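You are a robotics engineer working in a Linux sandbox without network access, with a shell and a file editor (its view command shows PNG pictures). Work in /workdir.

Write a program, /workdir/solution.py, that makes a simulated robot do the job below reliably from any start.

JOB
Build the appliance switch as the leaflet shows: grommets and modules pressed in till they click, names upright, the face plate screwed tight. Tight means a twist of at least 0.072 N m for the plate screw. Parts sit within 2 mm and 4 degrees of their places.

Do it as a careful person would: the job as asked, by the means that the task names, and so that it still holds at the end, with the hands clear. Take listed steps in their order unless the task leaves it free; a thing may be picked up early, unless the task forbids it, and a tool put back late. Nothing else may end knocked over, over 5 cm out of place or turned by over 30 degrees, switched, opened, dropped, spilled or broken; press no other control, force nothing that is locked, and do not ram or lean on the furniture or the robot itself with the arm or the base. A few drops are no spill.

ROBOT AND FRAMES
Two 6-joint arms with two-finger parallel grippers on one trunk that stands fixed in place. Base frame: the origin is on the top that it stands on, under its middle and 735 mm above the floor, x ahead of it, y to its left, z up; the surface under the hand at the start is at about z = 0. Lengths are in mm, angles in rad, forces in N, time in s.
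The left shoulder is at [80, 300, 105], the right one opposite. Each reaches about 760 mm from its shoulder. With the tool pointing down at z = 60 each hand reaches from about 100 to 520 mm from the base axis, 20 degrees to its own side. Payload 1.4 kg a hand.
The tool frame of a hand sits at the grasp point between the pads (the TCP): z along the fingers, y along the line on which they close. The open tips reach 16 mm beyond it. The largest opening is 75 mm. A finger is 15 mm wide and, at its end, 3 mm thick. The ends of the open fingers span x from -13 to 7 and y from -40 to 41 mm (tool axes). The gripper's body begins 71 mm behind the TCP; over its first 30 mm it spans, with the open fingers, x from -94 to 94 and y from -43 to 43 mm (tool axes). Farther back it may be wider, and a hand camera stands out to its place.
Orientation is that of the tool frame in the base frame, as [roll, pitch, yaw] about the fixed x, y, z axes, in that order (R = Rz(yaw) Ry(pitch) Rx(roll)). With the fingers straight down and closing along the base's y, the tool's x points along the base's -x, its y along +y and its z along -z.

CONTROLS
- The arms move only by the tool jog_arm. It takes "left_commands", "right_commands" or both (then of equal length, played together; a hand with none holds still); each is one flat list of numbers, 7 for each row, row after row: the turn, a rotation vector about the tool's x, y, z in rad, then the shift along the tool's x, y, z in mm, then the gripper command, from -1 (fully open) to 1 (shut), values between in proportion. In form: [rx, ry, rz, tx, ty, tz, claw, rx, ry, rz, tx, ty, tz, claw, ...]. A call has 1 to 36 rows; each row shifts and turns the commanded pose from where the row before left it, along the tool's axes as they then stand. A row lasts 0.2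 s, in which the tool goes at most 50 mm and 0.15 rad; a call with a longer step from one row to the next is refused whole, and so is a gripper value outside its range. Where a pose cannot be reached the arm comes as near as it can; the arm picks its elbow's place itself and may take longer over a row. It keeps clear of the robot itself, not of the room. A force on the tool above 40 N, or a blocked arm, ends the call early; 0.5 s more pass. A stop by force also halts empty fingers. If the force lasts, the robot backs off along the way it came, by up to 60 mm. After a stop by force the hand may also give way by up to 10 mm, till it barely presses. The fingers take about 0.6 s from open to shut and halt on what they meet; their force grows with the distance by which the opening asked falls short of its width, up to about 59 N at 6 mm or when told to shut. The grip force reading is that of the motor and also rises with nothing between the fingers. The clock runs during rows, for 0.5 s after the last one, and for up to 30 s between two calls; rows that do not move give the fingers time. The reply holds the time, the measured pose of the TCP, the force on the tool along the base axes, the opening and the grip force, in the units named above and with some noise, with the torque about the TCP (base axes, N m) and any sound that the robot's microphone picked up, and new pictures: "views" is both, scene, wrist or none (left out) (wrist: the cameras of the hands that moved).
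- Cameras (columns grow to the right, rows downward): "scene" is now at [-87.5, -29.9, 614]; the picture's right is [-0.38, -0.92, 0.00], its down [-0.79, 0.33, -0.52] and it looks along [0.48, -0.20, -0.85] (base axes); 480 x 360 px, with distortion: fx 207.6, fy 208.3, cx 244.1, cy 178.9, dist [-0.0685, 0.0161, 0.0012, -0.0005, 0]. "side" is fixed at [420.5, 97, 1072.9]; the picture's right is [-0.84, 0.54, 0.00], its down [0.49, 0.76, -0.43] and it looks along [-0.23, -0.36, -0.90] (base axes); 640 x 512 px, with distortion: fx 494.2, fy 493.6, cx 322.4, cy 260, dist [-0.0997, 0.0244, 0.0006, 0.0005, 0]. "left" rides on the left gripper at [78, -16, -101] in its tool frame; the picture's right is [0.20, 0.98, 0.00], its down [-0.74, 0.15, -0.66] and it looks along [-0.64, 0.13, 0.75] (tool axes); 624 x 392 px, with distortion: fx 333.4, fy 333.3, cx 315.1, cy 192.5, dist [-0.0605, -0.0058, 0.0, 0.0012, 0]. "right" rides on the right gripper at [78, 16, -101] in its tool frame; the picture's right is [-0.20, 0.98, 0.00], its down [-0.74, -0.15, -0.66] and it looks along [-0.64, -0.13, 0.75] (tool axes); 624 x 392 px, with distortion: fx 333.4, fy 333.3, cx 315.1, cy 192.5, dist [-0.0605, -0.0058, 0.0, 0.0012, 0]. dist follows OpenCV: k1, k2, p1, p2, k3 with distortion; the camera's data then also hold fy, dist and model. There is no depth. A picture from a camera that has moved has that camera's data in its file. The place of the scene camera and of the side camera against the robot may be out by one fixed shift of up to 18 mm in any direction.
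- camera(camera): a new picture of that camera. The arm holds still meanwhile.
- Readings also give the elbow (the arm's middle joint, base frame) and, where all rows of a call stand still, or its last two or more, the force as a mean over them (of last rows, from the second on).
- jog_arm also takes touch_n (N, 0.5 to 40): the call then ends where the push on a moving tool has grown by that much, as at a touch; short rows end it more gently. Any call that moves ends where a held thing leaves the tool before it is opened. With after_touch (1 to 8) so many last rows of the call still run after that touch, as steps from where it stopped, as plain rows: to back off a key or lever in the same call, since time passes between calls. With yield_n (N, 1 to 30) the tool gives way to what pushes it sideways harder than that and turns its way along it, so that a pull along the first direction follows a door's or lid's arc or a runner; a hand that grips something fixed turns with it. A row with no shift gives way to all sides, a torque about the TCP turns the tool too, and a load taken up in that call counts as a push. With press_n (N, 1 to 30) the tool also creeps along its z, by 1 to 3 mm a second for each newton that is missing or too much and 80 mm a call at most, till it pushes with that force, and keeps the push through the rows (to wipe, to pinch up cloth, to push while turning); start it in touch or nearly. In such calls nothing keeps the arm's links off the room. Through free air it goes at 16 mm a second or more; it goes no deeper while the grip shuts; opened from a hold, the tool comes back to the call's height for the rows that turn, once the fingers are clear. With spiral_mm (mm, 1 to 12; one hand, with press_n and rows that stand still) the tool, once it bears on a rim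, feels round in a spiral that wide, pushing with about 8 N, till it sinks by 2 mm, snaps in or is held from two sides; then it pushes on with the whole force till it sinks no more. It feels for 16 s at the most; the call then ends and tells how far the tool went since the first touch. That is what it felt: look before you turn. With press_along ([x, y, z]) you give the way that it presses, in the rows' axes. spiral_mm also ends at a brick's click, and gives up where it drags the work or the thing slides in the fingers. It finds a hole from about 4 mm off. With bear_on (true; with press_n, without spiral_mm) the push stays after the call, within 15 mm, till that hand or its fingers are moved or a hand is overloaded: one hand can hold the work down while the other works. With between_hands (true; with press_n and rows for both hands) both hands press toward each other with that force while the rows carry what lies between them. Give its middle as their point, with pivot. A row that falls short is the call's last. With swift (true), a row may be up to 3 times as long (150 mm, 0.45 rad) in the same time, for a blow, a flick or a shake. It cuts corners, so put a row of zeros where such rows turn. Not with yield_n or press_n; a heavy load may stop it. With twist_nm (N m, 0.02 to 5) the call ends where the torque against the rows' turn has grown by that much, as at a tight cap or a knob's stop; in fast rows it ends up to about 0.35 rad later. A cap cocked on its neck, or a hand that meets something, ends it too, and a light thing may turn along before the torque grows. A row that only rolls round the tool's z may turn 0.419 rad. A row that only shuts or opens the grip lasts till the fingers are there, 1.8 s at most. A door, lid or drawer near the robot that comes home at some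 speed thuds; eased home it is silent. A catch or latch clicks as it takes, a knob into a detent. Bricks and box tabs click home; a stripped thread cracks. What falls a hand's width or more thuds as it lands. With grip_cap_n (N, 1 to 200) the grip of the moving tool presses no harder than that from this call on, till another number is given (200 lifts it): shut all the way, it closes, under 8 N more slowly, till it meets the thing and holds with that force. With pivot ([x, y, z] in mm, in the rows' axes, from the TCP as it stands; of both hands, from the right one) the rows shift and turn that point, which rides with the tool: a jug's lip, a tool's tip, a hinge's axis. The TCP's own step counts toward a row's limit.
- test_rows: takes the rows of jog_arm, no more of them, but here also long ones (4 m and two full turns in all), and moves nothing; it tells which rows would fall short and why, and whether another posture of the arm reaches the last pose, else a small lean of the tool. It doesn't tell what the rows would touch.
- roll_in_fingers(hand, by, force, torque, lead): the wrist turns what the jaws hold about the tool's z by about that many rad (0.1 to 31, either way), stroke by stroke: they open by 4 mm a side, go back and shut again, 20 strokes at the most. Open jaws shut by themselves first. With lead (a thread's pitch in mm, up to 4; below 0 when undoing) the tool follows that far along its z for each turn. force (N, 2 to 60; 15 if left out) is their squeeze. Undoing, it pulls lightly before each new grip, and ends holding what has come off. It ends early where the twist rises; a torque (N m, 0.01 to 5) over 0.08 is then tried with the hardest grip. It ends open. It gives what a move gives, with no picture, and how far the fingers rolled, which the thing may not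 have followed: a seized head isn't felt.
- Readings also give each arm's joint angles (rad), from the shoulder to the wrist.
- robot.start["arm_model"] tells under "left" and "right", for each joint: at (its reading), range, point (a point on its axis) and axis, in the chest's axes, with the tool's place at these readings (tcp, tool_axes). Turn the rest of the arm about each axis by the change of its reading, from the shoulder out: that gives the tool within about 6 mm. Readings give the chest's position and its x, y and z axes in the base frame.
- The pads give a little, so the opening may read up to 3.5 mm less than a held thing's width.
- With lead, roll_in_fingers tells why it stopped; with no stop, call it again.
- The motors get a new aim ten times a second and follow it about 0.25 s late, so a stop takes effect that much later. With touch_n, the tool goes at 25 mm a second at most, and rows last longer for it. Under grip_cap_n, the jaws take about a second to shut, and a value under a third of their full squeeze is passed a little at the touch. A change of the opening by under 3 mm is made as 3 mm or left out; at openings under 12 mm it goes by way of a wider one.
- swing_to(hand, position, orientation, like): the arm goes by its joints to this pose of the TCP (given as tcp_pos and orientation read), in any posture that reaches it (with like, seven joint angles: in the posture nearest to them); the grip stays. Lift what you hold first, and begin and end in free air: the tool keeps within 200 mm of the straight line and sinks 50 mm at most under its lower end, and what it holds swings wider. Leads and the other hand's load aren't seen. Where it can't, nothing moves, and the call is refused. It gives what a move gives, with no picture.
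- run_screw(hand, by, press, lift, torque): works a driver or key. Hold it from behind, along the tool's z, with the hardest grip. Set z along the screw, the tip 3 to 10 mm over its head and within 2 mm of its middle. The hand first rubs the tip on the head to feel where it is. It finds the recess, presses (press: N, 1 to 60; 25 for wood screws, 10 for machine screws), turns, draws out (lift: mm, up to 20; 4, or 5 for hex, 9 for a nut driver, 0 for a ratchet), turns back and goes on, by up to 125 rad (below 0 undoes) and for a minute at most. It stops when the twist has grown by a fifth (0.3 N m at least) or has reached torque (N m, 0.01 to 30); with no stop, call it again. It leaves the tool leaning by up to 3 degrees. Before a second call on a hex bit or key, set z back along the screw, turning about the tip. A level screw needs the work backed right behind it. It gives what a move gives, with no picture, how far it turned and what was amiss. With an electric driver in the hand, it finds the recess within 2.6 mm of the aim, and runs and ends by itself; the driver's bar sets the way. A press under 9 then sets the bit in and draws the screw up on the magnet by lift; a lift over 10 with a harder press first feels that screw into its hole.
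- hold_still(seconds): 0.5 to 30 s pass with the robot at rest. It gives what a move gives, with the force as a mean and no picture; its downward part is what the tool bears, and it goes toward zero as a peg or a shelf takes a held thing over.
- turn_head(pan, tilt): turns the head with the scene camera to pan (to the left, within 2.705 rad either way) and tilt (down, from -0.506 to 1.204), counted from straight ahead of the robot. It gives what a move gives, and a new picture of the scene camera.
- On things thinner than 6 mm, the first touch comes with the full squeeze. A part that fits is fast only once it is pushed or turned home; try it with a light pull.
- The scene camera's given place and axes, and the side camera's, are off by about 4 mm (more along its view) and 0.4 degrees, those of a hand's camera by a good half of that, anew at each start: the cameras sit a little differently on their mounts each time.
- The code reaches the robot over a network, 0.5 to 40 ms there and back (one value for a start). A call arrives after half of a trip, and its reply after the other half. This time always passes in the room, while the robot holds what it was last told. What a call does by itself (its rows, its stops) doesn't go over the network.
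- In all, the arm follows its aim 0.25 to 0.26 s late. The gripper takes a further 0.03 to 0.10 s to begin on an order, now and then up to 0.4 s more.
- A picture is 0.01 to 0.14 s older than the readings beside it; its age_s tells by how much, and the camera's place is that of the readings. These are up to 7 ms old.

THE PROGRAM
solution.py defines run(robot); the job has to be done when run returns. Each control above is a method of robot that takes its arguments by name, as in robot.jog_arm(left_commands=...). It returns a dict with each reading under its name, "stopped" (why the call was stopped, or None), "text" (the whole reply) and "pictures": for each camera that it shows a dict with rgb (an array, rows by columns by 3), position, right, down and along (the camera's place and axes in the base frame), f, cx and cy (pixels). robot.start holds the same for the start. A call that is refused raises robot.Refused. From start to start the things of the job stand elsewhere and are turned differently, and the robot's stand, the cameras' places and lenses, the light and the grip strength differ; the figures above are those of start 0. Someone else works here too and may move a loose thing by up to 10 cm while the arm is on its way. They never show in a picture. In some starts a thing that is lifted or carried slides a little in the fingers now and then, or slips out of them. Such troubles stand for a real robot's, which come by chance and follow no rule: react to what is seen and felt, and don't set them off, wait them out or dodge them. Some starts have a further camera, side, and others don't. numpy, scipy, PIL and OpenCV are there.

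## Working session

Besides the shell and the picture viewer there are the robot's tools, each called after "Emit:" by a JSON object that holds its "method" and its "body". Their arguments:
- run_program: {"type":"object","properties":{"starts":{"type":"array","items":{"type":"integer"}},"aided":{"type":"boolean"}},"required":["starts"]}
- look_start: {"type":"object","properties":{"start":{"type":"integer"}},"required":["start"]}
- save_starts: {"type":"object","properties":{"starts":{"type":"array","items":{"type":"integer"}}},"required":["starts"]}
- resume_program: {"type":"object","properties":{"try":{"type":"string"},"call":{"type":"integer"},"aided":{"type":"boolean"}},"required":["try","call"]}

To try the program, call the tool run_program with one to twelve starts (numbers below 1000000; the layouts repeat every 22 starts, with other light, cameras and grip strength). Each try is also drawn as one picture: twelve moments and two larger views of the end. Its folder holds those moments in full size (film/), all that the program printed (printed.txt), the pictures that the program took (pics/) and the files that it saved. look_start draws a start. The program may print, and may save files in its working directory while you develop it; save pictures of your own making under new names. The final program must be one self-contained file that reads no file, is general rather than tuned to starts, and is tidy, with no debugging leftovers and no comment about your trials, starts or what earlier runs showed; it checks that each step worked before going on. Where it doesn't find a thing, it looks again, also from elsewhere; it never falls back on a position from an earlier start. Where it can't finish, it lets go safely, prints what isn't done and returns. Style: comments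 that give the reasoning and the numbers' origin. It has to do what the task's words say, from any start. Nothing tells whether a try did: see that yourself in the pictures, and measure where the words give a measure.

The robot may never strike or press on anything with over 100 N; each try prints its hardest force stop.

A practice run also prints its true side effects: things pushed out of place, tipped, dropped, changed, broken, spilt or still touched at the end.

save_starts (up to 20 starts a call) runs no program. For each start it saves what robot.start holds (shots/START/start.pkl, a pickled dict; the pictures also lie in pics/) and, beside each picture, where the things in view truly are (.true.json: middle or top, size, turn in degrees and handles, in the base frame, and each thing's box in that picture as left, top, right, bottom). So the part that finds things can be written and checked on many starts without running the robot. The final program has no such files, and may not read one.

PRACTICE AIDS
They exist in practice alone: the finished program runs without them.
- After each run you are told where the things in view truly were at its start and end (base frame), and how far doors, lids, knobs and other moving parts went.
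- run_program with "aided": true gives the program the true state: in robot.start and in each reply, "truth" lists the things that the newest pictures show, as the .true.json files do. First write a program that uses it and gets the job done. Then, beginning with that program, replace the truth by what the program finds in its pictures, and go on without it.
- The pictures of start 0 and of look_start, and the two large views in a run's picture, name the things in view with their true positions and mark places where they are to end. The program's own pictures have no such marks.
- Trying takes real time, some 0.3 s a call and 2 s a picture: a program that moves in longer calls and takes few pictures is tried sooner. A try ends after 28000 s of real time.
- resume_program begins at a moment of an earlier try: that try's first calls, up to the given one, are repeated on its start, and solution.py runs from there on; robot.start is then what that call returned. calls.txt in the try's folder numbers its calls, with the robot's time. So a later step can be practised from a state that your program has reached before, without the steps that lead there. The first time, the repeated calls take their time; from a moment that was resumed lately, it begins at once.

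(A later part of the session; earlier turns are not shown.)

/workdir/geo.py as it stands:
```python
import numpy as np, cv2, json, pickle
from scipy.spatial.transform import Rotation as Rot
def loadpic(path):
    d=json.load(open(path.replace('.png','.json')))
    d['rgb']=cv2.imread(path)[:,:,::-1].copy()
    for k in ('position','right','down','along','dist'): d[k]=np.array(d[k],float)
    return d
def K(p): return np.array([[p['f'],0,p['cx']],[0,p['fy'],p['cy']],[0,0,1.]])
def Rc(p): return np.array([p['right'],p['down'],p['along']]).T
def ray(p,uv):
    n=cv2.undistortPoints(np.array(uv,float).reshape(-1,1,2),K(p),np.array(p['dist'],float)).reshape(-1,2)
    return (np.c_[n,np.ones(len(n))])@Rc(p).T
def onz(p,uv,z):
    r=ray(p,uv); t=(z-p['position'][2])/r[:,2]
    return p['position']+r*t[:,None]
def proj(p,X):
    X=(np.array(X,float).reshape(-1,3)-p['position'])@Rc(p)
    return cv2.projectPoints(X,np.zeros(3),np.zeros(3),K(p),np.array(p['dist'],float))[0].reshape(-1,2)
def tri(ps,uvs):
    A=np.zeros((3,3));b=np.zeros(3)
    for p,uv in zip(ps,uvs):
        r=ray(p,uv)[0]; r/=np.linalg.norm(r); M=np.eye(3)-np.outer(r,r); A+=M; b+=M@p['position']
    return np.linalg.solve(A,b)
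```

Emit:
{"method": "run_program", "body": {"starts": [33,34,36,37,38,39,40,41,42,43,46,47], "aided": true}}

```text
start 33: the program ran to its end; ended at 432 s after 284 calls; force stops 0; side effects: none; picture: runs/028_start33/film.png
truly, at the start (base frame, mm): grid yoke middle [187.0, -98.0, 22.0], turned -90.0 degrees; grid yoke middle [265.0, -99.0, 22.0], turned -90.0 degrees; face plate middle [392.0, -100.0, 22.0], turned -90.0 degrees; cable grommet middle [352.0, -447.0, 8.0], turned -85.0 degrees; cable grommet middle [392.0, -528.0, 8.0], turned -83.0 degrees; oven switch module middle [307.0, -511.0, 17.0], turned -77.0 degrees; hob switch module middle [256.0, -575.0, 17.0], turned -85.0 degrees; hood switch module middle [393.0, -592.0, 17.0], turned -103.0 degrees; boiling tap switch module middle [182.0, -467.0, 17.0], turned -78.0 degrees; fridge switch module middle [208.0, -647.0, 17.0], turned -94.0 degrees; freezer switch module middle [335.0, -571.0, 17.0], turned -101.0 degrees; dishwasher switch module middle [220.0, -517.0, 17.0], turned -80.0 degrees; wine cooler switch module middle [272.0, -445.0, 17.0], turned -82.0 degrees; leg socket middle [356.0, 243.0, 28.0], turned -90.0 degrees; levelling foot middle [465.0, 243.0, 21.0], turned -90.0 degrees; socket block middle [310.0, 243.0, 9.0], turned -90.0 degrees
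truly, at the end (base frame, mm): grid yoke middle [324.0, -355.0, 52.0], turned -105.0 degrees; grid yoke middle [385.0, -371.0, 52.0], turned -105.0 degrees; face plate middle [392.0, -100.0, 22.0], turned -90.0 degrees; cable grommet middle [373.0, -339.0, 23.0], turned -166.0 degrees; cable grommet middle [359.0, -393.0, 23.0], turned 23.0 degrees; oven switch module middle [307.0, -511.0, 17.0], turned -77.0 degrees; hob switch module middle [256.0, -575.0, 17.0], turned -85.0 degrees; hood switch module middle [390.0, -594.0, 17.0], turned -103.0 degrees; boiling tap switch module middle [375.0, -411.0, 56.0], turned -105.0 degrees; fridge switch module middle [208.0, -647.0, 17.0], turned -94.0 degrees; freezer switch module middle [335.0, -571.0, 17.0], turned -101.0 degrees; dishwasher switch module middle [220.0, -517.0, 17.0], turned -80.0 degrees; wine cooler switch module middle [268.0, -456.0, 17.0], turned -105.0 degrees; plate screw middle [442.0, -521.0, 21.0], turned -115.0 degrees; leg socket middle [356.0, 243.0, 28.0], turned -90.0 degrees; levelling foot middle [465.0, 243.0, 21.0], turned -90.0 degrees
truly, parts that move: electric cross screwdriver shaft turns from 0 (shut) to 360 (open) degrees: -2141.9 at the start, -2141.9 to -2141.9 on the way, -2141.9 at the end; way bar (green end pushed in: it drives in; red: o slides from -5 (shut) to 5 (open) mm: 5 at the start, 5 to 5 on the way, 5 at the end
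left grommet: the grommet is not where it was seen
left grommet: stopped in row 9 (right hand): the arm was blocked (forearm on something outside); the commanded pose is now the measured one
left grommet: the grommet is not where it was seen
left grommet: it stands on the rim
right grommet: it stands on the rim
Stopped: row 1 steps farther than a row can; nothing moved. Not done: hood module, hob module, oven module, wine module, dishes module, freezer module, fridge module, face plate, left screw, right screw, tightening the left screw, tightening the right screw.

start 34: the program ran to its end; ended at 840 s after 542 calls; force stops 0; side effects: none; picture: runs/028_start34/film.png
truly, at the start (base frame, mm): grid yoke middle [228.0, -92.0, 22.0], turned -89.0 degrees; grid yoke middle [306.0, -90.0, 22.0], turned -89.0 degrees; face plate middle [433.0, -87.0, 22.0], turned -89.0 degrees; cable grommet middle [398.0, -465.0, 8.0], turned -94.0 degrees; cable grommet middle [395.0, -511.0, 8.0], turned -94.0 degrees; oven switch module middle [198.0, -372.0, 17.0], turned -93.0 degrees; hob switch module middle [127.0, -530.0, 17.0], turned -81.0 degrees; hood switch module middle [354.0, -639.0, 17.0], turned -70.0 degrees; boiling tap switch module middle [182.0, -450.0, 17.0], turned -62.0 degrees; fridge switch module middle [216.0, -604.0, 17.0], turned -51.0 degrees; freezer switch module middle [337.0, -512.0, 17.0], turned -79.0 degrees; dishwasher switch module middle [292.0, -562.0, 17.0], turned -75.0 degrees; wine cooler switch module middle [311.0, -443.0, 17.0], turned -88.0 degrees; leg socket middle [356.0, 243.0, 28.0], turned -90.0 degrees; levelling foot middle [465.0, 243.0, 21.0], turned -90.0 degrees; socket block middle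 [310.0, 243.0, 9.0], turned -90.0 degrees
truly, at the end (base frame, mm): grid yoke middle [323.0, -295.0, 52.0], turned -90.0 degrees; grid yoke middle [387.0, -295.0, 52.0], turned -90.0 degrees; face plate middle [355.0, -296.0, 64.0], turned -90.0 degrees; cable grommet middle [367.0, -267.0, 23.0], turned -154.0 degrees; cable grommet middle [367.0, -323.0, 23.0], turned -35.0 degrees; oven switch module middle [387.0, -254.0, 56.0], turned -91.0 degrees; hob switch module middle [387.0, -281.0, 56.0], turned -90.0 degrees; hood switch module middle [387.0, -308.0, 56.0], turned -90.0 degrees; boiling tap switch module middle [386.0, -335.0, 56.0], turned -91.0 degrees; fridge switch module middle [323.0, -254.0, 56.0], turned -91.0 degrees; freezer switch module middle [323.0, -282.0, 56.0], turned -91.0 degrees; dishwasher switch module middle [323.0, -308.0, 56.0], turned -91.0 degrees; wine cooler switch module middle [323.0, -335.0, 56.0], turned -90.0 degrees; leg socket middle [356.0, 243.0, 28.0], turned -90.0 degrees; levelling foot middle [465.0, 243.0, 21.0], turned -90.0 degrees; socket block middle [310.0, 243.0, 9.0], turned -90.0 degrees
truly, parts that move: electric cross screwdriver shaft turns from 0 (shut) to 360 (open) degrees: -0 at the start, -0 to -0 on the way, -0 at the end; way bar (green end pushed in: it drives in; red: o slides from -5 (shut) to 5 (open) mm: 5 at the start, 5 to 5 on the way, 5 at the end
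Stopped: row 1 steps farther than a row can; nothing moved. Not done: left screw, right screw, tightening the left screw, tightening the right screw.

start 36: the program ran to its end; ended at 783 s after 493 calls; force stops 0; side effects: none; picture: runs/028_start36/film.png
truly, at the start (base frame, mm): grid yoke middle [105.0, -62.0, 22.0], turned -98.0 degrees; grid yoke middle [182.0, -73.0, 22.0], turned -98.0 degrees; face plate middle [308.0, -92.0, 22.0], turned -98.0 degrees; cable grommet middle [390.0, -455.0, 8.0], turned -90.0 degrees; cable grommet middle [364.0, -508.0, 8.0], turned -81.0 degrees; oven switch module middle [311.0, -504.0, 17.0], turned -98.0 degrees; hob switch module middle [163.0, -523.0, 17.0], turned -67.0 degrees; hood switch module middle [325.0, -630.0, 17.0], turned -70.0 degrees; boiling tap switch module middle [172.0, -332.0, 17.0], turned -84.0 degrees; fridge switch module middle [148.0, -619.0, 17.0], turned -57.0 degrees; freezer switch module middle [246.0, -467.0, 17.0], turned -99.0 degrees; dishwasher switch module middle [186.0, -399.0, 17.0], turned -99.0 degrees; wine cooler switch module middle [328.0, -446.0, 17.0], turned -88.0 degrees; leg socket middle [356.0, 243.0, 28.0], turned -90.0 degrees; levelling foot middle [465.0, 243.0, 21.0], turned -90.0 degrees; socket block middle [310.0, 243.0, 9.0], turned -90.0 degrees
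truly, at the end (base frame, mm): grid yoke middle [105.0, -63.0, 22.0], turned -98.0 degrees; grid yoke middle [388.0, -290.0, 52.0], turned -89.0 degrees; face plate middle [308.0, -92.0, 22.0], turned -98.0 degrees; cable grommet middle [368.0, -262.0, 23.0], turned -150.0 degrees; cable grommet middle [368.0, -318.0, 23.0], turned 76.0 degrees; oven switch module middle [324.0, -508.0, 19.0], turned -101.0 degrees; hob switch module middle [163.0, -523.0, 17.0], turned -67.0 degrees; hood switch module middle [325.0, -630.0, 17.0], turned -70.0 degrees; boiling tap switch module middle [172.0, -332.0, 17.0], turned -84.0 degrees; fridge switch module middle [148.0, -619.0, 17.0], turned -57.0 degrees; freezer switch module middle [246.0, -467.0, 17.0], turned -99.0 degrees; dishwasher switch module middle [186.0, -399.0, 17.0], turned -99.0 degrees; wine cooler switch module middle [328.0, -446.0, 17.0], turned -88.0 degrees; plate screw middle [447.0, -519.0, 21.0], turned -75.0 degrees; leg socket middle [356.0, 243.0, 28.0], turned -90.0 degrees; levelling foot middle [465.0, 243.0, 21.0], turned -90.0 degrees
right grommet: stopped in row 9 (right hand): the arm was blocked (forearm on something outside); the commanded pose is now the measured one
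right grommet: stopped in row 8 (right hand): the arm was blocked (forearm on something outside); the commanded pose is now the measured one
right grommet: stopped in row 8 (right hand): the arm was blocked (forearm on something outside); the commanded pose is now the measured one
right grommet: it stands on the rim
bottom yoke: it stands on the rim
bottom yoke: it stands on the rim
bottom yoke: it stands on the rim
bottom yoke: it stands on the rim
bottom yoke: it stands on the rim
bottom yoke: it stands on the rim
bottom yoke: it stands on the rim
bottom yoke: it stands on the rim
bottom yoke: it stands on the rim
bottom yoke: it stands on the rim
bottom yoke: it stands on the rim
bottom yoke: it stands on the rim
Stopped: bottom yoke: given up. Not done: bottom yoke, tap module, hood module, hob module, oven module, wine module, dishes module, freezer module, fridge module, face plate, left screw, right screw, tightening the left screw, tightening the right screw.

start 37: the program ran to its end; ended at 42 s after 22 calls; force stops 0; side effects: none; picture: runs/028_start37/film.png
truly, at the start (base frame, mm): grid yoke middle [111.0, -110.0, 22.0], turned -84.0 degrees; grid yoke middle [188.0, -102.0, 22.0], turned -84.0 degrees; face plate middle [315.0, -89.0, 22.0], turned -84.0 degrees; cable grommet middle [343.0, -452.0, 8.0], turned -102.0 degrees; cable grommet middle [378.0, -515.0, 8.0], turned -57.0 degrees; oven switch module middle [316.0, -501.0, 17.0], turned -84.0 degrees; hob switch module middle [180.0, -590.0, 17.0], turned -105.0 degrees; hood switch module middle [277.0, -665.0, 17.0], turned -88.0 degrees; boiling tap switch module middle [202.0, -362.0, 17.0], turned -94.0 degrees; fridge switch module middle [113.0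, -583.0, 17.0], turned -108.0 degrees; freezer switch module middle [177.0, -486.0, 17.0], turned -90.0 degrees; dishwasher switch module middle [290.0, -557.0, 17.0], turned -111.0 degrees; wine cooler switch module middle [284.0, -443.0, 17.0], turned -93.0 degrees; leg socket middle [356.0, 243.0, 28.0], turned -90.0 degrees; levelling foot middle [465.0, 243.0, 21.0], turned -90.0 degrees; socket block middle [310.0, 243.0, 9.0], turned -90.0 degrees
truly, at the end (base frame, mm): grid yoke middle [111.0, -110.0, 22.0], turned -84.0 degrees; grid yoke middle [188.0, -102.0, 22.0], turned -84.0 degrees; face plate middle [315.0, -89.0, 22.0], turned -84.0 degrees; cable grommet middle [343.0, -452.0, 8.0], turned -102.0 degrees; cable grommet middle [378.0, -515.0, 8.0], turned -57.0 degrees; oven switch module middle [316.0, -501.0, 17.0], turned -84.0 degrees; hob switch module middle [180.0, -590.0, 17.0], turned -105.0 degrees; hood switch module middle [277.0, -665.0, 17.0], turned -88.0 degrees; boiling tap switch module middle [202.0, -362.0, 17.0], turned -94.0 degrees; fridge switch module middle [113.0, -583.0, 17.0], turned -108.0 degrees; freezer switch module middle [177.0, -486.0, 17.0], turned -90.0 degrees; dishwasher switch module middle [290.0, -557.0, 17.0], turned -111.0 degrees; wine cooler switch module middle [284.0, -443.0, 17.0], turned -93.0 degrees; leg socket middle [356.0, 243.0, 28.0], turned -90.0 degrees; levelling foot middle [465.0, 243.0, 21.0], turned -90.0 degrees; socket block middle [310.0, 243.0, 9.0], turned -90.0 degrees
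Stopped: the box does not show well enough to calibrate by. Not done: finding the things, left grommet, right grommet, top yoke, bottom yoke, tap module, hood module, hob module, oven module, wine module, dishes module, freezer module, fridge module, face plate, left screw, right screw, tightening the left screw, tightening the right screw.

start 38: the program ran to its end; ended at 1394 s after 891 calls; force stops 0; side effects: none; picture: runs/028_start38/film.png
truly, at the start (base frame, mm): grid yoke middle [179.0, -84.0, 22.0], turned -92.0 degrees; grid yoke middle [257.0, -87.0, 22.0], turned -92.0 degrees; face plate middle [384.0, -91.0, 22.0], turned -92.0 degrees; cable grommet middle [386.0, -453.0, 8.0], turned -100.0 degrees; cable grommet middle [390.0, -513.0, 8.0], turned -90.0 degrees; oven switch module middle [295.0, -518.0, 17.0], turned -82.0 degrees; hob switch module middle [177.0, -494.0, 17.0], turned -55.0 degrees; hood switch module middle [197.0, -561.0, 17.0], turned -85.0 degrees; boiling tap switch module middle [186.0, -401.0, 17.0], turned -68.0 degrees; fridge switch module middle [375.0, -611.0, 17.0], turned -79.0 degrees; freezer switch module middle [382.0, -559.0, 17.0], turned -92.0 degrees; dishwasher switch module middle [256.0, -467.0, 17.0], turned -77.0 degrees; wine cooler switch module middle [328.0, -472.0, 17.0], turned -102.0 degrees; leg socket middle [356.0, 243.0, 28.0], turned -90.0 degrees; levelling foot middle [465.0, 243.0, 21.0], turned -90.0 degrees; socket block middle [310.0, 243.0, 9.0], turned -90.0 degrees
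truly, at the end (base frame, mm): grid yoke middle [324.0, -295.0, 52.0], turned -90.0 degrees; grid yoke middle [387.0, -295.0, 52.0], turned -90.0 degrees; face plate middle [356.0, -294.0, 72.0], turned 90.0 degrees; cable grommet middle [367.0, -267.0, 23.0], turned -160.0 degrees; cable grommet middle [367.0, -323.0, 23.0], turned -29.0 degrees; oven switch module middle [387.0, -254.0, 56.0], turned -91.0 degrees; hob switch module middle [387.0, -282.0, 56.0], turned -90.0 degrees; hood switch module middle [386.0, -309.0, 56.0], turned -90.0 degrees; boiling tap switch module middle [386.0, -336.0, 56.0], turned -90.0 degrees; fridge switch module middle [324.0, -255.0, 56.0], turned -91.0 degrees; freezer switch module middle [324.0, -282.0, 56.0], turned -90.0 degrees; dishwasher switch module middle [324.0, -309.0, 56.0], turned -90.0 degrees; wine cooler switch module middle [323.0, -336.0, 56.0], turned -90.0 degrees; leg socket middle [356.0, 243.0, 28.0], turned -90.0 degrees; levelling foot middle [465.0, 243.0, 21.0], turned -90.0 degrees; socket block middle [310.0, 243.0, 9.0], turned -90.0 degrees
truly, parts that move: way bar (green end pushed in: it drives in; red: o slides from -5 (shut) to 5 (open) mm: 5 at the start, 5 to 5 on the way, 5 at the end; electric cross screwdriver shaft turns from 0 (shut) to 360 (open) degrees: -0 at the start, -0 to -0 on the way, -0 at the end
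face plate: it is not home yet
face plate: it is not home yet
face plate: it is not home yet
face plate: it is not home yet
face plate: it is not home yet
face plate: it is not home yet
face plate: the face plate does not show in the fingers as it was taken
face plate: it is not home yet
face plate: it is not home yet
face plate: it is not home yet
face plate: it is not home yet
face plate: it is not home yet
face plate: it is not home yet
face plate: no face plate is to be found
Stopped: row 1 steps farther than a row can; nothing moved. Not done: left screw, right screw, tightening the left screw, tightening the right screw.

start 39: the program ran to its end; ended at 42 s after 22 calls; force stops 0; side effects: none; picture: runs/028_start39/film.png
truly, at the start (base frame, mm): grid yoke middle [152.0, -59.0, 22.0], turned -100.0 degrees; grid yoke middle [229.0, -72.0, 22.0], turned -100.0 degrees; face plate middle [354.0, -93.0, 22.0], turned -100.0 degrees; cable grommet middle [290.0, -454.0, 8.0], turned -89.0 degrees; cable grommet middle [366.0, -451.0, 8.0], turned -103.0 degrees; oven switch module middle [297.0, -510.0, 17.0], turned -106.0 degrees; hob switch module middle [190.0, -555.0, 17.0], turned -92.0 degrees; hood switch module middle [402.0, -612.0, 17.0], turned -88.0 degrees; boiling tap switch module middle [183.0, -369.0, 17.0], turned -100.0 degrees; fridge switch module middle [160.0, -615.0, 17.0], turned -125.0 degrees; freezer switch module middle [412.0, -562.0, 17.0], turned -55.0 degrees; dishwasher switch module middle [184.0, -479.0, 17.0], turned -88.0 degrees; wine cooler switch module middle [201.0, -420.0, 17.0], turned -89.0 degrees; plate screw middle [500.0, -505.0, 21.0], turned -109.0 degrees; leg socket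 middle [356.0, 243.0, 28.0], turned -90.0 degrees; levelling foot middle [465.0, 243.0, 21.0], turned -90.0 degrees
truly, at the end (base frame, mm): grid yoke middle [152.0, -59.0, 22.0], turned -100.0 degrees; grid yoke middle [229.0, -72.0, 22.0], turned -100.0 degrees; face plate middle [354.0, -93.0, 22.0], turned -100.0 degrees; cable grommet middle [290.0, -454.0, 8.0], turned -89.0 degrees; cable grommet middle [366.0, -451.0, 8.0], turned -103.0 degrees; oven switch module middle [297.0, -510.0, 17.0], turned -106.0 degrees; hob switch module middle [190.0, -555.0, 17.0], turned -92.0 degrees; hood switch module middle [402.0, -612.0, 17.0], turned -88.0 degrees; boiling tap switch module middle [183.0, -369.0, 17.0], turned -100.0 degrees; fridge switch module middle [160.0, -615.0, 17.0], turned -125.0 degrees; freezer switch module middle [412.0, -562.0, 17.0], turned -55.0 degrees; dishwasher switch module middle [184.0, -479.0, 17.0], turned -88.0 degrees; wine cooler switch module middle [201.0, -420.0, 17.0], turned -89.0 degrees; plate screw middle [500.0, -505.0, 21.0], turned -109.0 degrees; leg socket middle [356.0, 243.0, 28.0], turned -90.0 degrees; levelling foot middle [465.0, 243.0, 21.0], turned -90.0 degrees
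Stopped: the box does not show well enough to calibrate by. Not done: finding the things, left grommet, right grommet, top yoke, bottom yoke, tap module, hood module, hob module, oven module, wine module, dishes module, freezer module, fridge module, face plate, left screw, right screw, tightening the left screw, tightening the right screw.

start 40: the program ran to its end; ended at 1754 s after 1059 calls; force stops 0; side effects: none; picture: runs/028_start40/film.png
truly, at the start (base frame, mm): grid yoke middle [191.0, -99.0, 22.0], turned -91.0 degrees; grid yoke middle [269.0, -100.0, 22.0], turned -91.0 degrees; face plate middle [396.0, -102.0, 22.0], turned -91.0 degrees; cable grommet middle [385.0, -457.0, 8.0], turned -93.0 degrees; cable grommet middle [399.0, -515.0, 8.0], turned -61.0 degrees; oven switch module middle [334.0, -508.0, 17.0], turned -105.0 degrees; hob switch module middle [178.0, -585.0, 17.0], turned -53.0 degrees; hood switch module middle [411.0, -567.0, 17.0], turned -98.0 degrees; boiling tap switch module middle [160.0, -353.0, 17.0], turned -103.0 degrees; fridge switch module middle [253.0, -623.0, 17.0], turned -80.0 degrees; freezer switch module middle [400.0, -612.0, 17.0], turned -97.0 degrees; dishwasher switch module middle [196.0, -409.0, 17.0], turned -119.0 degrees; wine cooler switch module middle [290.0, -456.0, 17.0], turned -69.0 degrees; plate screw middle [458.0, -495.0, 21.0], turned -96.0 degrees; leg socket middle [356.0, 243.0, 28.0], turned -90.0 degrees; levelling foot middle [465.0, 243.0, 21.0], turned -90.0 degrees
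truly, at the end (base frame, mm): grid yoke middle [332.0, -291.0, 52.0], turned -92.0 degrees; grid yoke middle [396.0, -293.0, 52.0], turned -91.0 degrees; face plate middle [364.0, -292.0, 64.0], turned -92.0 degrees; cable grommet middle [377.0, -264.0, 23.0], turned -154.0 degrees; cable grommet middle [375.0, -320.0, 23.0], turned 58.0 degrees; oven switch module middle [397.0, -252.0, 56.0], turned -92.0 degrees; hob switch module middle [397.0, -279.0, 55.0], turned -92.0 degrees; hood switch module middle [396.0, -306.0, 56.0], turned -92.0 degrees; boiling tap switch module middle [395.0, -333.0, 56.0], turned -91.0 degrees; fridge switch module middle [333.0, -251.0, 56.0], turned -92.0 degrees; freezer switch module middle [333.0, -278.0, 56.0], turned -92.0 degrees; dishwasher switch module middle [332.0, -304.0, 55.0], turned -92.0 degrees; wine cooler switch module middle [331.0, -331.0, 56.0], turned -92.0 degrees; leg socket middle [356.0, 243.0, 28.0], turned -90.0 degrees; levelling foot middle [465.0, 243.0, 21.0], turned -90.0 degrees; socket block middle [310.0, 243.0, 9.0], turned -90.0 degrees
truly, parts that move: way bar (green end pushed in: it drives in; red: o slides from -5 (shut) to 5 (open) mm: 5 at the start, 5 to 5 on the way, 5 at the end; electric cross screwdriver shaft turns from 0 (shut) to 360 (open) degrees: 0 at the start, 0 to 0 on the way, 0 at the end
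face plate: it is not home yet
face plate: it is not home yet
face plate: it is not home yet
face plate: it is not home yet
face plate: it is not home yet
left screw: the fingers shut to 0.0 mm, which is no screw's head
left screw: the box is not to be found
left screw: the box is not to be found
left screw: the box is not to be found
Stopped: left screw: given up. Not done: tightening the left screw, tightening the right screw.

start 41: the program ran to its end; ended at 1805 s after 868 calls; force stops 0; side effects: none; picture: runs/028_start41/film.png
truly, at the start (base frame, mm): grid yoke middle [182.0, -102.0, 22.0], turned -90.0 degrees; grid yoke middle [260.0, -102.0, 22.0], turned -90.0 degrees; face plate middle [387.0, -103.0, 22.0], turned -90.0 degrees; cable grommet middle [354.0, -448.0, 8.0], turned -115.0 degrees; cable grommet middle [384.0, -521.0, 8.0], turned -107.0 degrees; oven switch module middle [296.0, -503.0, 17.0], turned -90.0 degrees; hob switch module middle [134.0, -477.0, 17.0], turned -61.0 degrees; hood switch module middle [319.0, -669.0, 17.0], turned -72.0 degrees; boiling tap switch module middle [181.0, -356.0, 17.0], turned -62.0 degrees; fridge switch module middle [197.0, -620.0, 17.0], turned -92.0 degrees; freezer switch module middle [364.0, -597.0, 17.0], turned -55.0 degrees; dishwasher switch module middle [299.0, -581.0, 17.0], turned -74.0 degrees; wine cooler switch module middle [225.0, -445.0, 17.0], turned -124.0 degrees; leg socket middle [356.0, 243.0, 28.0], turned -90.0 degrees; levelling foot middle [465.0, 243.0, 21.0], turned -90.0 degrees; socket block middle [310.0, 243.0, 9.0], turned -90.0 degrees
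truly, at the end (base frame, mm): grid yoke middle [322.0, -293.0, 52.0], turned -90.0 degrees; grid yoke middle [386.0, -293.0, 52.0], turned -90.0 degrees; face plate middle [354.0, -294.0, 64.0], turned -90.0 degrees; cable grommet middle [366.0, -266.0, 23.0], turned -174.0 degrees; cable grommet middle [366.0, -322.0, 23.0], turned 14.0 degrees; oven switch module middle [386.0, -253.0, 55.0], turned -90.0 degrees; hob switch module middle [386.0, -280.0, 56.0], turned -90.0 degrees; hood switch module middle [386.0, -307.0, 56.0], turned -91.0 degrees; boiling tap switch module middle [386.0, -334.0, 56.0], turned -90.0 degrees; fridge switch module middle [322.0, -253.0, 56.0], turned -91.0 degrees; freezer switch module middle [322.0, -280.0, 55.0], turned -90.0 degrees; dishwasher switch module middle [322.0, -307.0, 56.0], turned -90.0 degrees; wine cooler switch module middle [322.0, -334.0, 56.0], turned -90.0 degrees; leg socket middle [356.0, 243.0, 28.0], turned -90.0 degrees; levelling foot middle [465.0, 243.0, 21.0], turned -90.0 degrees; socket block middle [310.0, 243.0, 9.0], turned -90.0 degrees
right screw: it stands on the rim
The switch is built.

start 42: the program ran to its end; ended at 988 s after 649 calls; force stops 0; side effects: gs screw1 is still touched; picture: runs/028_start42/film.png
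truly, at the start (base frame, mm): grid yoke middle [175.0, -88.0, 22.0], turned -90.0 degrees; grid yoke middle [253.0, -89.0, 22.0], turned -90.0 degrees; face plate middle [380.0, -90.0, 22.0], turned -90.0 degrees; cable grommet middle [429.0, -449.0, 8.0], turned -112.0 degrees; cable grommet middle [425.0, -506.0, 8.0], turned -115.0 degrees; oven switch module middle [187.0, -419.0, 17.0], turned -90.0 degrees; hob switch module middle [182.0, -543.0, 17.0], turned -102.0 degrees; hood switch module middle [302.0, -652.0, 17.0], turned -104.0 degrees; boiling tap switch module middle [233.0, -470.0, 17.0], turned -90.0 degrees; fridge switch module middle [143.0, -593.0, 17.0], turned -107.0 degrees; freezer switch module middle [308.0, -516.0, 17.0], turned -104.0 degrees; dishwasher switch module middle [117.0, -418.0, 17.0], turned -105.0 degrees; wine cooler switch module middle [305.0, -440.0, 17.0], turned -94.0 degrees; leg socket middle [356.0, 243.0, 28.0], turned -90.0 degrees; levelling foot middle [465.0, 243.0, 21.0], turned -90.0 degrees; socket block middle [310.0, 243.0, 9.0], turned -90.0 degrees
truly, at the end (base frame, mm): grid yoke middle [323.0, -295.0, 52.0], turned -90.0 degrees; grid yoke middle [386.0, -295.0, 52.0], turned -90.0 degrees; face plate middle [381.0, -91.0, 22.0], turned -89.0 degrees; cable grommet middle [367.0, -267.0, 23.0], turned 104.0 degrees; cable grommet middle [367.0, -323.0, 23.0], turned -23.0 degrees; oven switch module middle [386.0, -255.0, 56.0], turned -90.0 degrees; hob switch module middle [386.0, -282.0, 56.0], turned -91.0 degrees; hood switch module middle [386.0, -309.0, 56.0], turned -90.0 degrees; boiling tap switch module middle [386.0, -336.0, 56.0], turned -90.0 degrees; fridge switch module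 middle [323.0, -255.0, 56.0], turned -91.0 degrees; freezer switch module middle [323.0, -282.0, 55.0], turned 89.0 degrees; dishwasher switch module middle [323.0, -309.0, 56.0], turned -91.0 degrees; wine cooler switch module middle [323.0, -336.0, 56.0], turned -91.0 degrees; plate screw middle [502.0, -441.0, 50.0], turned -91.0 degrees; plate screw middle [500.0, -481.0, 21.0], turned -91.0 degrees; screw block middle [500.0, -461.0, 10.0], turned -91.0 degrees
truly, parts that move: way bar (green end pushed in: it drives in; red: o slides from -5 (shut) to 5 (open) mm: 5 at the start, 5 to 5 on the way, 5 at the end; electric cross screwdriver shaft turns from 0 (shut) to 360 (open) degrees: -0 at the start, -0 to -0 on the way, -0 at the end
left grommet: the grommet is not where it was seen
left grommet: it is not home yet
right grommet: it stands on the rim
freezer module: it is not home yet
freezer module: it is not home yet
freezer module: in its place after three hard pushes, but no click was heard
face plate: stopped in row 4 (right hand): the held thing left the tool; the commanded pose is now the measured one
Stopped: row 1 steps farther than a row can; nothing moved. Not done: left screw, right screw, tightening the left screw, tightening the right screw.
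The hand could not be withdrawn: a pose on the way is out of reach

start 43: the program ran to its end; ended at 836 s after 518 calls; force stops 0; side effects: none; picture: runs/028_start43/film.png
truly, at the start (base frame, mm): grid yoke middle [128.0, -94.0, 22.0], turned -87.0 degrees; grid yoke middle [206.0, -90.0, 22.0], turned -87.0 degrees; face plate middle [333.0, -83.0, 22.0], turned -87.0 degrees; cable grommet middle [415.0, -440.0, 8.0], turned -94.0 degrees; cable grommet middle [420.0, -524.0, 8.0], turned -67.0 degrees; oven switch module middle [339.0, -512.0, 17.0], turned -87.0 degrees; hob switch module middle [157.0, -478.0, 17.0], turned -86.0 degrees; hood switch module middle [341.0, -658.0, 17.0], turned -100.0 degrees; boiling tap switch module middle [163.0, -405.0, 17.0], turned -68.0 degrees; fridge switch module middle [190.0, -560.0, 17.0], turned -107.0 degrees; freezer switch module middle [273.0, -575.0, 17.0], turned -103.0 degrees; dishwasher switch module middle [244.0, -473.0, 17.0], turned -58.0 degrees; wine cooler switch module middle [335.0, -463.0, 17.0], turned -80.0 degrees; leg socket middle [356.0, 243.0, 28.0], turned -90.0 degrees; levelling foot middle [465.0, 243.0, 21.0], turned -90.0 degrees; socket block middle [310.0, 243.0, 9.0], turned -90.0 degrees
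truly, at the end (base frame, mm): grid yoke middle [323.0, -295.0, 52.0], turned -90.0 degrees; grid yoke middle [387.0, -295.0, 52.0], turned -90.0 degrees; face plate middle [355.0, -295.0, 64.0], turned -90.0 degrees; cable grommet middle [367.0, -267.0, 23.0], turned -154.0 degrees; cable grommet middle [367.0, -323.0, 23.0], turned 51.0 degrees; oven switch module middle [387.0, -254.0, 56.0], turned -91.0 degrees; hob switch module middle [387.0, -281.0, 56.0], turned -90.0 degrees; hood switch module middle [387.0, -308.0, 56.0], turned -91.0 degrees; boiling tap switch module middle [387.0, -335.0, 56.0], turned -90.0 degrees; fridge switch module middle [323.0, -254.0, 56.0], turned -91.0 degrees; freezer switch module middle [323.0, -281.0, 56.0], turned -91.0 degrees; dishwasher switch module middle [323.0, -309.0, 56.0], turned -91.0 degrees; wine cooler switch module middle [323.0, -336.0, 56.0], turned -91.0 degrees; leg socket middle [356.0, 243.0, 28.0], turned -90.0 degrees; levelling foot middle [465.0, 243.0, 21.0], turned -90.0 degrees; socket block middle [310.0, 243.0, 9.0], turned -90.0 degrees
truly, parts that move: way bar (green end pushed in: it drives in; red: o slides from -5 (shut) to 5 (open) mm: 5 at the start, 5 to 5 on the way, 5 at the end; electric cross screwdriver shaft turns from 0 (shut) to 360 (open) degrees: 0 at the start, 0 to 0 on the way, 0 at the end
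Stopped: row 1 steps farther than a row can; nothing moved. Not done: left screw, right screw, tightening the left screw, tightening the right screw.

start 46: the program ran to its end; ended at 938 s after 584 calls; force stops 0; side effects: none; picture: runs/028_start46/film.png
truly, at the start (base frame, mm): grid yoke middle [231.0, -61.0, 22.0], turned -95.0 degrees; grid yoke middle [309.0, -68.0, 22.0], turned -95.0 degrees; face plate middle [435.0, -80.0, 22.0], turned -95.0 degrees; cable grommet middle [355.0, -454.0, 8.0], turned -118.0 degrees; cable grommet middle [367.0, -529.0, 8.0], turned -89.0 degrees; oven switch module middle [299.0, -499.0, 17.0], turned -99.0 degrees; hob switch module middle [178.0, -482.0, 17.0], turned -104.0 degrees; hood switch module middle [368.0, -639.0, 17.0], turned -69.0 degrees; boiling tap switch module middle [192.0, -431.0, 17.0], turned -118.0 degrees; fridge switch module middle [193.0, -596.0, 17.0], turned -104.0 degrees; freezer switch module middle [259.0, -594.0, 17.0], turned -90.0 degrees; dishwasher switch module middle [237.0, -515.0, 17.0], turned -95.0 degrees; wine cooler switch module middle [297.0, -453.0, 17.0], turned -85.0 degrees; leg socket middle [356.0, 243.0, 28.0], turned -90.0 degrees; levelling foot middle [465.0, 243.0, 21.0], turned -90.0 degrees; socket block middle [310.0, 243.0, 9.0], turned -90.0 degrees
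truly, at the end (base frame, mm): grid yoke middle [323.0, -295.0, 52.0], turned -90.0 degrees; grid yoke middle [387.0, -295.0, 52.0], turned -90.0 degrees; face plate middle [355.0, -295.0, 64.0], turned -90.0 degrees; cable grommet middle [367.0, -267.0, 23.0], turned -178.0 degrees; cable grommet middle [367.0, -323.0, 23.0], turned 32.0 degrees; oven switch module middle [387.0, -254.0, 56.0], turned -90.0 degrees; hob switch module middle [387.0, -281.0, 56.0], turned -90.0 degrees; hood switch module middle [387.0, -308.0, 56.0], turned -90.0 degrees; boiling tap switch module middle [386.0, -335.0, 57.0], turned -90.0 degrees; fridge switch module middle [323.0, -254.0, 56.0], turned -91.0 degrees; freezer switch module middle [323.0, -281.0, 56.0], turned -91.0 degrees; dishwasher switch module middle [323.0, -308.0, 56.0], turned -90.0 degrees; wine cooler switch module middle [323.0, -335.0, 56.0], turned -91.0 degrees; leg socket middle [356.0, 243.0, 28.0], turned -90.0 degrees; levelling foot middle [465.0, 243.0, 21.0], turned -90.0 degrees; socket block middle [310.0, 243.0, 9.0], turned -90.0 degrees
truly, parts that move: electric cross screwdriver shaft turns from 0 (shut) to 360 (open) degrees: -2222.6 at the start, -2222.6 to -2222.6 on the way, -2222.6 at the end; way bar (green end pushed in: it drives in; red: o slides from -5 (shut) to 5 (open) mm: 5 at the start, 5 to 5 on the way, 5 at the end
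right grommet: stopped in row 8 (right hand): the arm was blocked (forearm on something outside); the commanded pose is now the measured one
Stopped: row 1 steps farther than a row can; nothing moved. Not done: left screw, right screw, tightening the left screw, tightening the right screw.

start 47: the program ran to its end; ended at 792 s after 553 calls; force stops 0; side effects: none; picture: runs/028_start47/film.png
truly, at the start (base frame, mm): grid yoke middle [191.0, -59.0, 22.0], turned -93.0 degrees; grid yoke middle [269.0, -62.0, 22.0], turned -93.0 degrees; face plate middle [396.0, -68.0, 22.0], turned -93.0 degrees; cable grommet middle [372.0, -468.0, 8.0], turned -104.0 degrees; cable grommet middle [320.0, -558.0, 8.0], turned -120.0 degrees; oven switch module middle [313.0, -498.0, 17.0], turned -99.0 degrees; hob switch module middle [175.0, -574.0, 17.0], turned -96.0 degrees; hood switch module middle [390.0, -597.0, 17.0], turned -104.0 degrees; boiling tap switch module middle [196.0, -400.0, 17.0], turned -58.0 degrees; fridge switch module middle [254.0, -661.0, 17.0], turned -87.0 degrees; freezer switch module middle [204.0, -453.0, 17.0], turned -106.0 degrees; dishwasher switch module middle [172.0, -513.0, 17.0], turned -125.0 degrees; wine cooler switch module middle [318.0, -447.0, 17.0], turned -78.0 degrees; leg socket middle [356.0, 243.0, 28.0], turned -90.0 degrees; levelling foot middle [465.0, 243.0, 21.0], turned -90.0 degrees; socket block middle [310.0, 243.0, 9.0], turned -90.0 degrees
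truly, at the end (base frame, mm): grid yoke middle [323.0, -295.0, 52.0], turned -90.0 degrees; grid yoke middle [388.0, -295.0, 52.0], turned -90.0 degrees; face plate middle [396.0, -68.0, 22.0], turned -93.0 degrees; cable grommet middle [367.0, -267.0, 23.0], turned -165.0 degrees; cable grommet middle [367.0, -323.0, 23.0], turned 30.0 degrees; oven switch module middle [387.0, -254.0, 56.0], turned -90.0 degrees; hob switch module middle [387.0, -281.0, 56.0], turned -91.0 degrees; hood switch module middle [387.0, -308.0, 56.0], turned -90.0 degrees; boiling tap switch module middle [388.0, -335.0, 56.0], turned -90.0 degrees; fridge switch module middle [324.0, -253.0, 65.0], turned -90.0 degrees; freezer switch module middle [323.0, -281.0, 56.0], turned -90.0 degrees; dishwasher switch module middle [323.0, -308.0, 56.0], turned -90.0 degrees; wine cooler switch module middle [323.0, -335.0, 56.0], turned -90.0 degrees; plate screw middle [445.0, -516.0, 21.0], turned -98.0 degrees; leg socket middle [356.0, 243.0, 28.0], turned -90.0 degrees; levelling foot middle [465.0, 243.0, 21.0], turned -90.0 degrees
truly, parts that move: way bar (green end pushed in: it drives in; red: o slides from -5 (shut) to 5 (open) mm: 5 at the start, 5 to 5 on the way, 5 at the end
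tap module: the module is not where it was seen
fridge module: a pose is out of reach
fridge module: a pose is out of reach
fridge module: a pose is out of reach
fridge module: a pose is out of reach
fridge module: a pose is out of reach
fridge module: a pose is out of reach
fridge module: a pose is out of reach
fridge module: a pose is out of reach
fridge module: a pose is out of reach
fridge module: a pose is out of reach
fridge module: a pose is out of reach
fridge module: a pose is out of reach
Stopped: fridge module: given up. Not done: fridge module, face plate, left screw, right screw, tightening the left screw, tightening the right screw.
```

```bash
cd /workdir; for n in 33 34 43 46; do echo "--- $n"; tail -7 runs/028_start$n/notes.txt | cut -c1-170; done; python3 - <<'E'
import pickle,numpy as np
np.set_printoptions(suppress=True,precision=3,linewidth=200)
for n in (33,34,43):
    d=pickle.load(open(f'/workdir/runs/028_start{n}/log.pkl','rb'))
    for m in d['moves'][-6:]: print(n,m[0],'q0',m[1],'a0',m[2],'a',m[3],m[6])
E
```

```text
--- 33
[264 v83 391s]   see_held 0.83 n1 [-0.1  0.2  0.1 -0.  -1.1 -0.1] 37.00
[264 v83 391s]   see_box [0.88, 0.88] [ 0.6 -0.7 -0.3 -6.7  0.4  4.3]
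[270 v84 405s]   see_held 0.65 n8 [ 0.1  0.1  0.1 -0.2 -2.5 -1.3] 37.00
[270 v84 405s]   see_box [0.89, 0.88] [ 0.8 -1.6 -0.1 -6.5  0.7  0.4]
[274 v85 414s]   see_held 0.67 n8 [  0.6   3.8  -3.1 228.7   4.9   7.7] 37.00
[274 v85 414s]   see_box [0.89, 0.89] [ 0.9 -1.3  0.  -5.3 -0.5  1.6]
[280 v85 426s]   put_back done
--- 34
[526 v139 813s]   confirm screw block 0.98/0.9 [ -0.3  -0.1  -0.8 -12.8  -8.4  -1.6] 
[527 v139 814s]   shut_on 7.60 57.70 held [ 3.4  0.  29.4] off 0.16
[530 v140 817s]   see_held 0.93 n5 [  1.1  -0.8   0.1 -31.2 -57.1  -1.9] 7.60
[530 v140 817s]   pick_screw done
[532 v141 821s]   see_held 0.45 n8 [  -2.9   -6.7   -4.2 -213.8  128.6    7.8] 7.60
[532 v141 821s]   see_box [0.75, 0.73, 0.86] [-0.2  0.6  0.9  8.5 -0.2  0.8]
[538 v141 834s]   put_back done
--- 43
[497 v134 790s]   see_held 1.00 n5 [  0.3  -1.2  -0.5 -46.2 -13.4  -1.3] 7.80
[497 v134 790s]   pick_screw done
[499 v135 794s]   see_held 0.83 n1 [-0.1  0.1  0.   1.   1.7 -0. ] 7.80
[499 v135 794s]   see_box [0.78, 0.78, 0.88] [ 0.2 -0.1  1.2  5.7 -1.2  3.4]
[508 v136 817s]   see_held 0.71 n8 [  -2.7   -7.3   -3.7 -208.6  128.1    8.1] 7.80
[508 v136 817s]   see_box [0.78, 0.8, 0.87] [-0.1 -0.6  0.8  9.2  3.3 -1.1]
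[514 v136 829s]   put_back done
--- 46
[568 v144 911s]   confirm screw block 1.00/0.9 [ -0.4   1.4   0.2  -8.9 -11.7   2.3] 
[569 v144 912s]   shut_on 7.70 57.90 held [ 4.1 -0.  26.5] off 0.23
[572 v145 915s]   see_held 0.83 n5 [   1.5   -0.2    1.9   11.4 -117.5    1.3] 7.70
[572 v145 915s]   pick_screw done
[574 v146 919s]   see_held 0.56 n8 [  -3.3   -5.6    1.2 -159.   194.8   -3.6] 7.70
[574 v146 919s]   see_box [0.59, 0.64, 0.73] [-0.9  1.5  1.1  4.4  6.2 -1.7]
[580 v146 932s]   put_back done
33 279 q0 [-0.725  0.706  1.194  1.175  1.745  1.021] a0 [-0.718  0.718  1.182  1.179  1.758  1.022] a [-0.718  0.718  1.182  1.179  1.758  1.022] 1
33 280 q0 [-0.725  0.706  1.192  1.175  1.744  1.021] a0 [-0.718  0.718  1.182  1.179  1.758  1.022] a [-0.718  0.698  1.135  1.233  1.758  1.022] 3
33 281 q0 [-0.723  0.706  1.144  1.222  1.751  1.023] a0 [-0.718  0.698  1.135  1.233  1.758  1.022] a [-0.718  0.737  0.847  1.488  1.758  1.022] 4
33 282 q0 [-0.723  0.717  0.873  1.466  1.749  1.023] a0 [-0.718  0.737  0.847  1.488  1.758  1.022] a [-0.718  0.681  0.849  1.478  1.757  1.022] 3
33 283 q0 [-0.724  0.696  0.858  1.472  1.749  1.023] a0 [-0.718  0.681  0.849  1.478  1.757  1.022] a [-0.718  0.682  0.849  1.478  1.757  1.022] 1
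33 284 q0 [-0.722  0.694  0.857  1.472  1.751  1.023] a0 [-0.718  0.682  0.849  1.478  1.757  1.022] a [-1.102  0.198  1.521  1.43   1.545 -0.055] 17
34 537 q0 [-0.426  0.841  0.941  1.369  1.497 -0.119] a0 [-0.429  0.859  0.944  1.368  1.499 -0.14 ] a [-0.429  0.859  0.944  1.368  1.499 -0.14 ] 1
34 538 q0 [-0.426  0.841  0.948  1.367  1.497 -0.12 ] a0 [-0.429  0.859  0.944  1.368  1.499 -0.14 ] a [-0.429  0.851  0.891  1.427  1.499 -0.14 ] 3
34 539 q0 [-0.425  0.838  0.908  1.41   1.497 -0.12 ] a0 [-0.429  0.851  0.891  1.427  1.499 -0.14 ] a [-0.43   0.734  0.838  1.483  1.494 -0.14 ] 3
34 540 q0 [-0.425  0.768  0.829  1.482  1.497 -0.12 ] a0 [-0.43   0.734  0.838  1.483  1.494 -0.14 ] a [-0.431  0.72   0.827  1.488  1.492 -0.141] 3
34 541 q0 [-0.428  0.745  0.831  1.483  1.496 -0.122] a0 [-0.431  0.72   0.827  1.488  1.492 -0.141] a [-0.431  0.688  0.885  1.442  1.491 -0.141] 2
34 542 q0 [-0.429  0.707  0.885  1.445  1.496 -0.127] a0 [-0.431  0.688  0.885  1.442  1.491 -0.141] a [-1.108  0.187  1.54   1.382  1.565 -0.099] 18
43 513 q0 [-0.365  0.938  0.742  1.449  1.447 -0.262] a0 [-0.36   0.984  0.681  1.488  1.435 -0.265] a [-0.36   0.984  0.681  1.488  1.435 -0.265] 1
43 514 q0 [-0.363  0.952  0.724  1.461  1.443 -0.262] a0 [-0.36   0.984  0.681  1.488  1.435 -0.265] a [-0.361  0.922  0.725  1.454  1.435 -0.266] 3
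43 515 q0 [-0.365  0.909  0.776  1.432  1.442 -0.262] a0 [-0.361  0.922  0.725  1.454  1.435 -0.266] a [-0.362  0.839  0.661  1.523  1.433 -0.267] 4
43 516 q0 [-0.366  0.823  0.711  1.494  1.442 -0.262] a0 [-0.362  0.839  0.661  1.523  1.433 -0.267] a [-0.362  0.808  0.664  1.516  1.432 -0.267] 3
43 517 q0 [-0.363  0.789  0.726  1.489  1.442 -0.262] a0 [-0.362  0.808  0.664  1.516  1.432 -0.267] a [-0.362  0.81   0.673  1.517  1.432 -0.267] 2
43 518 q0 [-0.366  0.785  0.742  1.487  1.44  -0.264] a0 [-0.362  0.81   0.673  1.517  1.432 -0.267] a [-1.102  0.218  1.506  1.408  1.553  0.03 ] 19
```

```bash
cd /workdir && wc -l src/*.py dev.py dev2.py lib.py && cat mk.sh && ls runs | tail -30
```

```text
   88 src/a_geometry.py
  293 src/b_arm.py
  206 src/c_vision.py
  157 src/d_shapes.py
  136 src/e_eye.py
  254 src/f_table.py
  507 src/g_build.py
   38 dev.py
   66 dev2.py
   61 lib.py
 1806 total
#!/bin/bash
cd /workdir; rm -f resume.txt; [ -n "$1" ] && echo "$1" > resume.txt
cat src/*.py dev.py dev2.py > solution.py; python3 -c "exec(open('/workdir/solution.py').read())" && python3 -m pyflakes <(cat src/*.py) 2>/dev/null; date
023_start3
023_start4
023_start5
023_start6
023_start7
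023_start8
023_start9
024_start11
024_start12
024_start13
024_start14
024_start15
024_start16
024_start17
024_start18
025_start0
026_start13
027_start13
028_start33
028_start34
028_start36
028_start37
028_start38
028_start39
028_start40
028_start41
028_start42
028_start43
028_start46
028_start47
```

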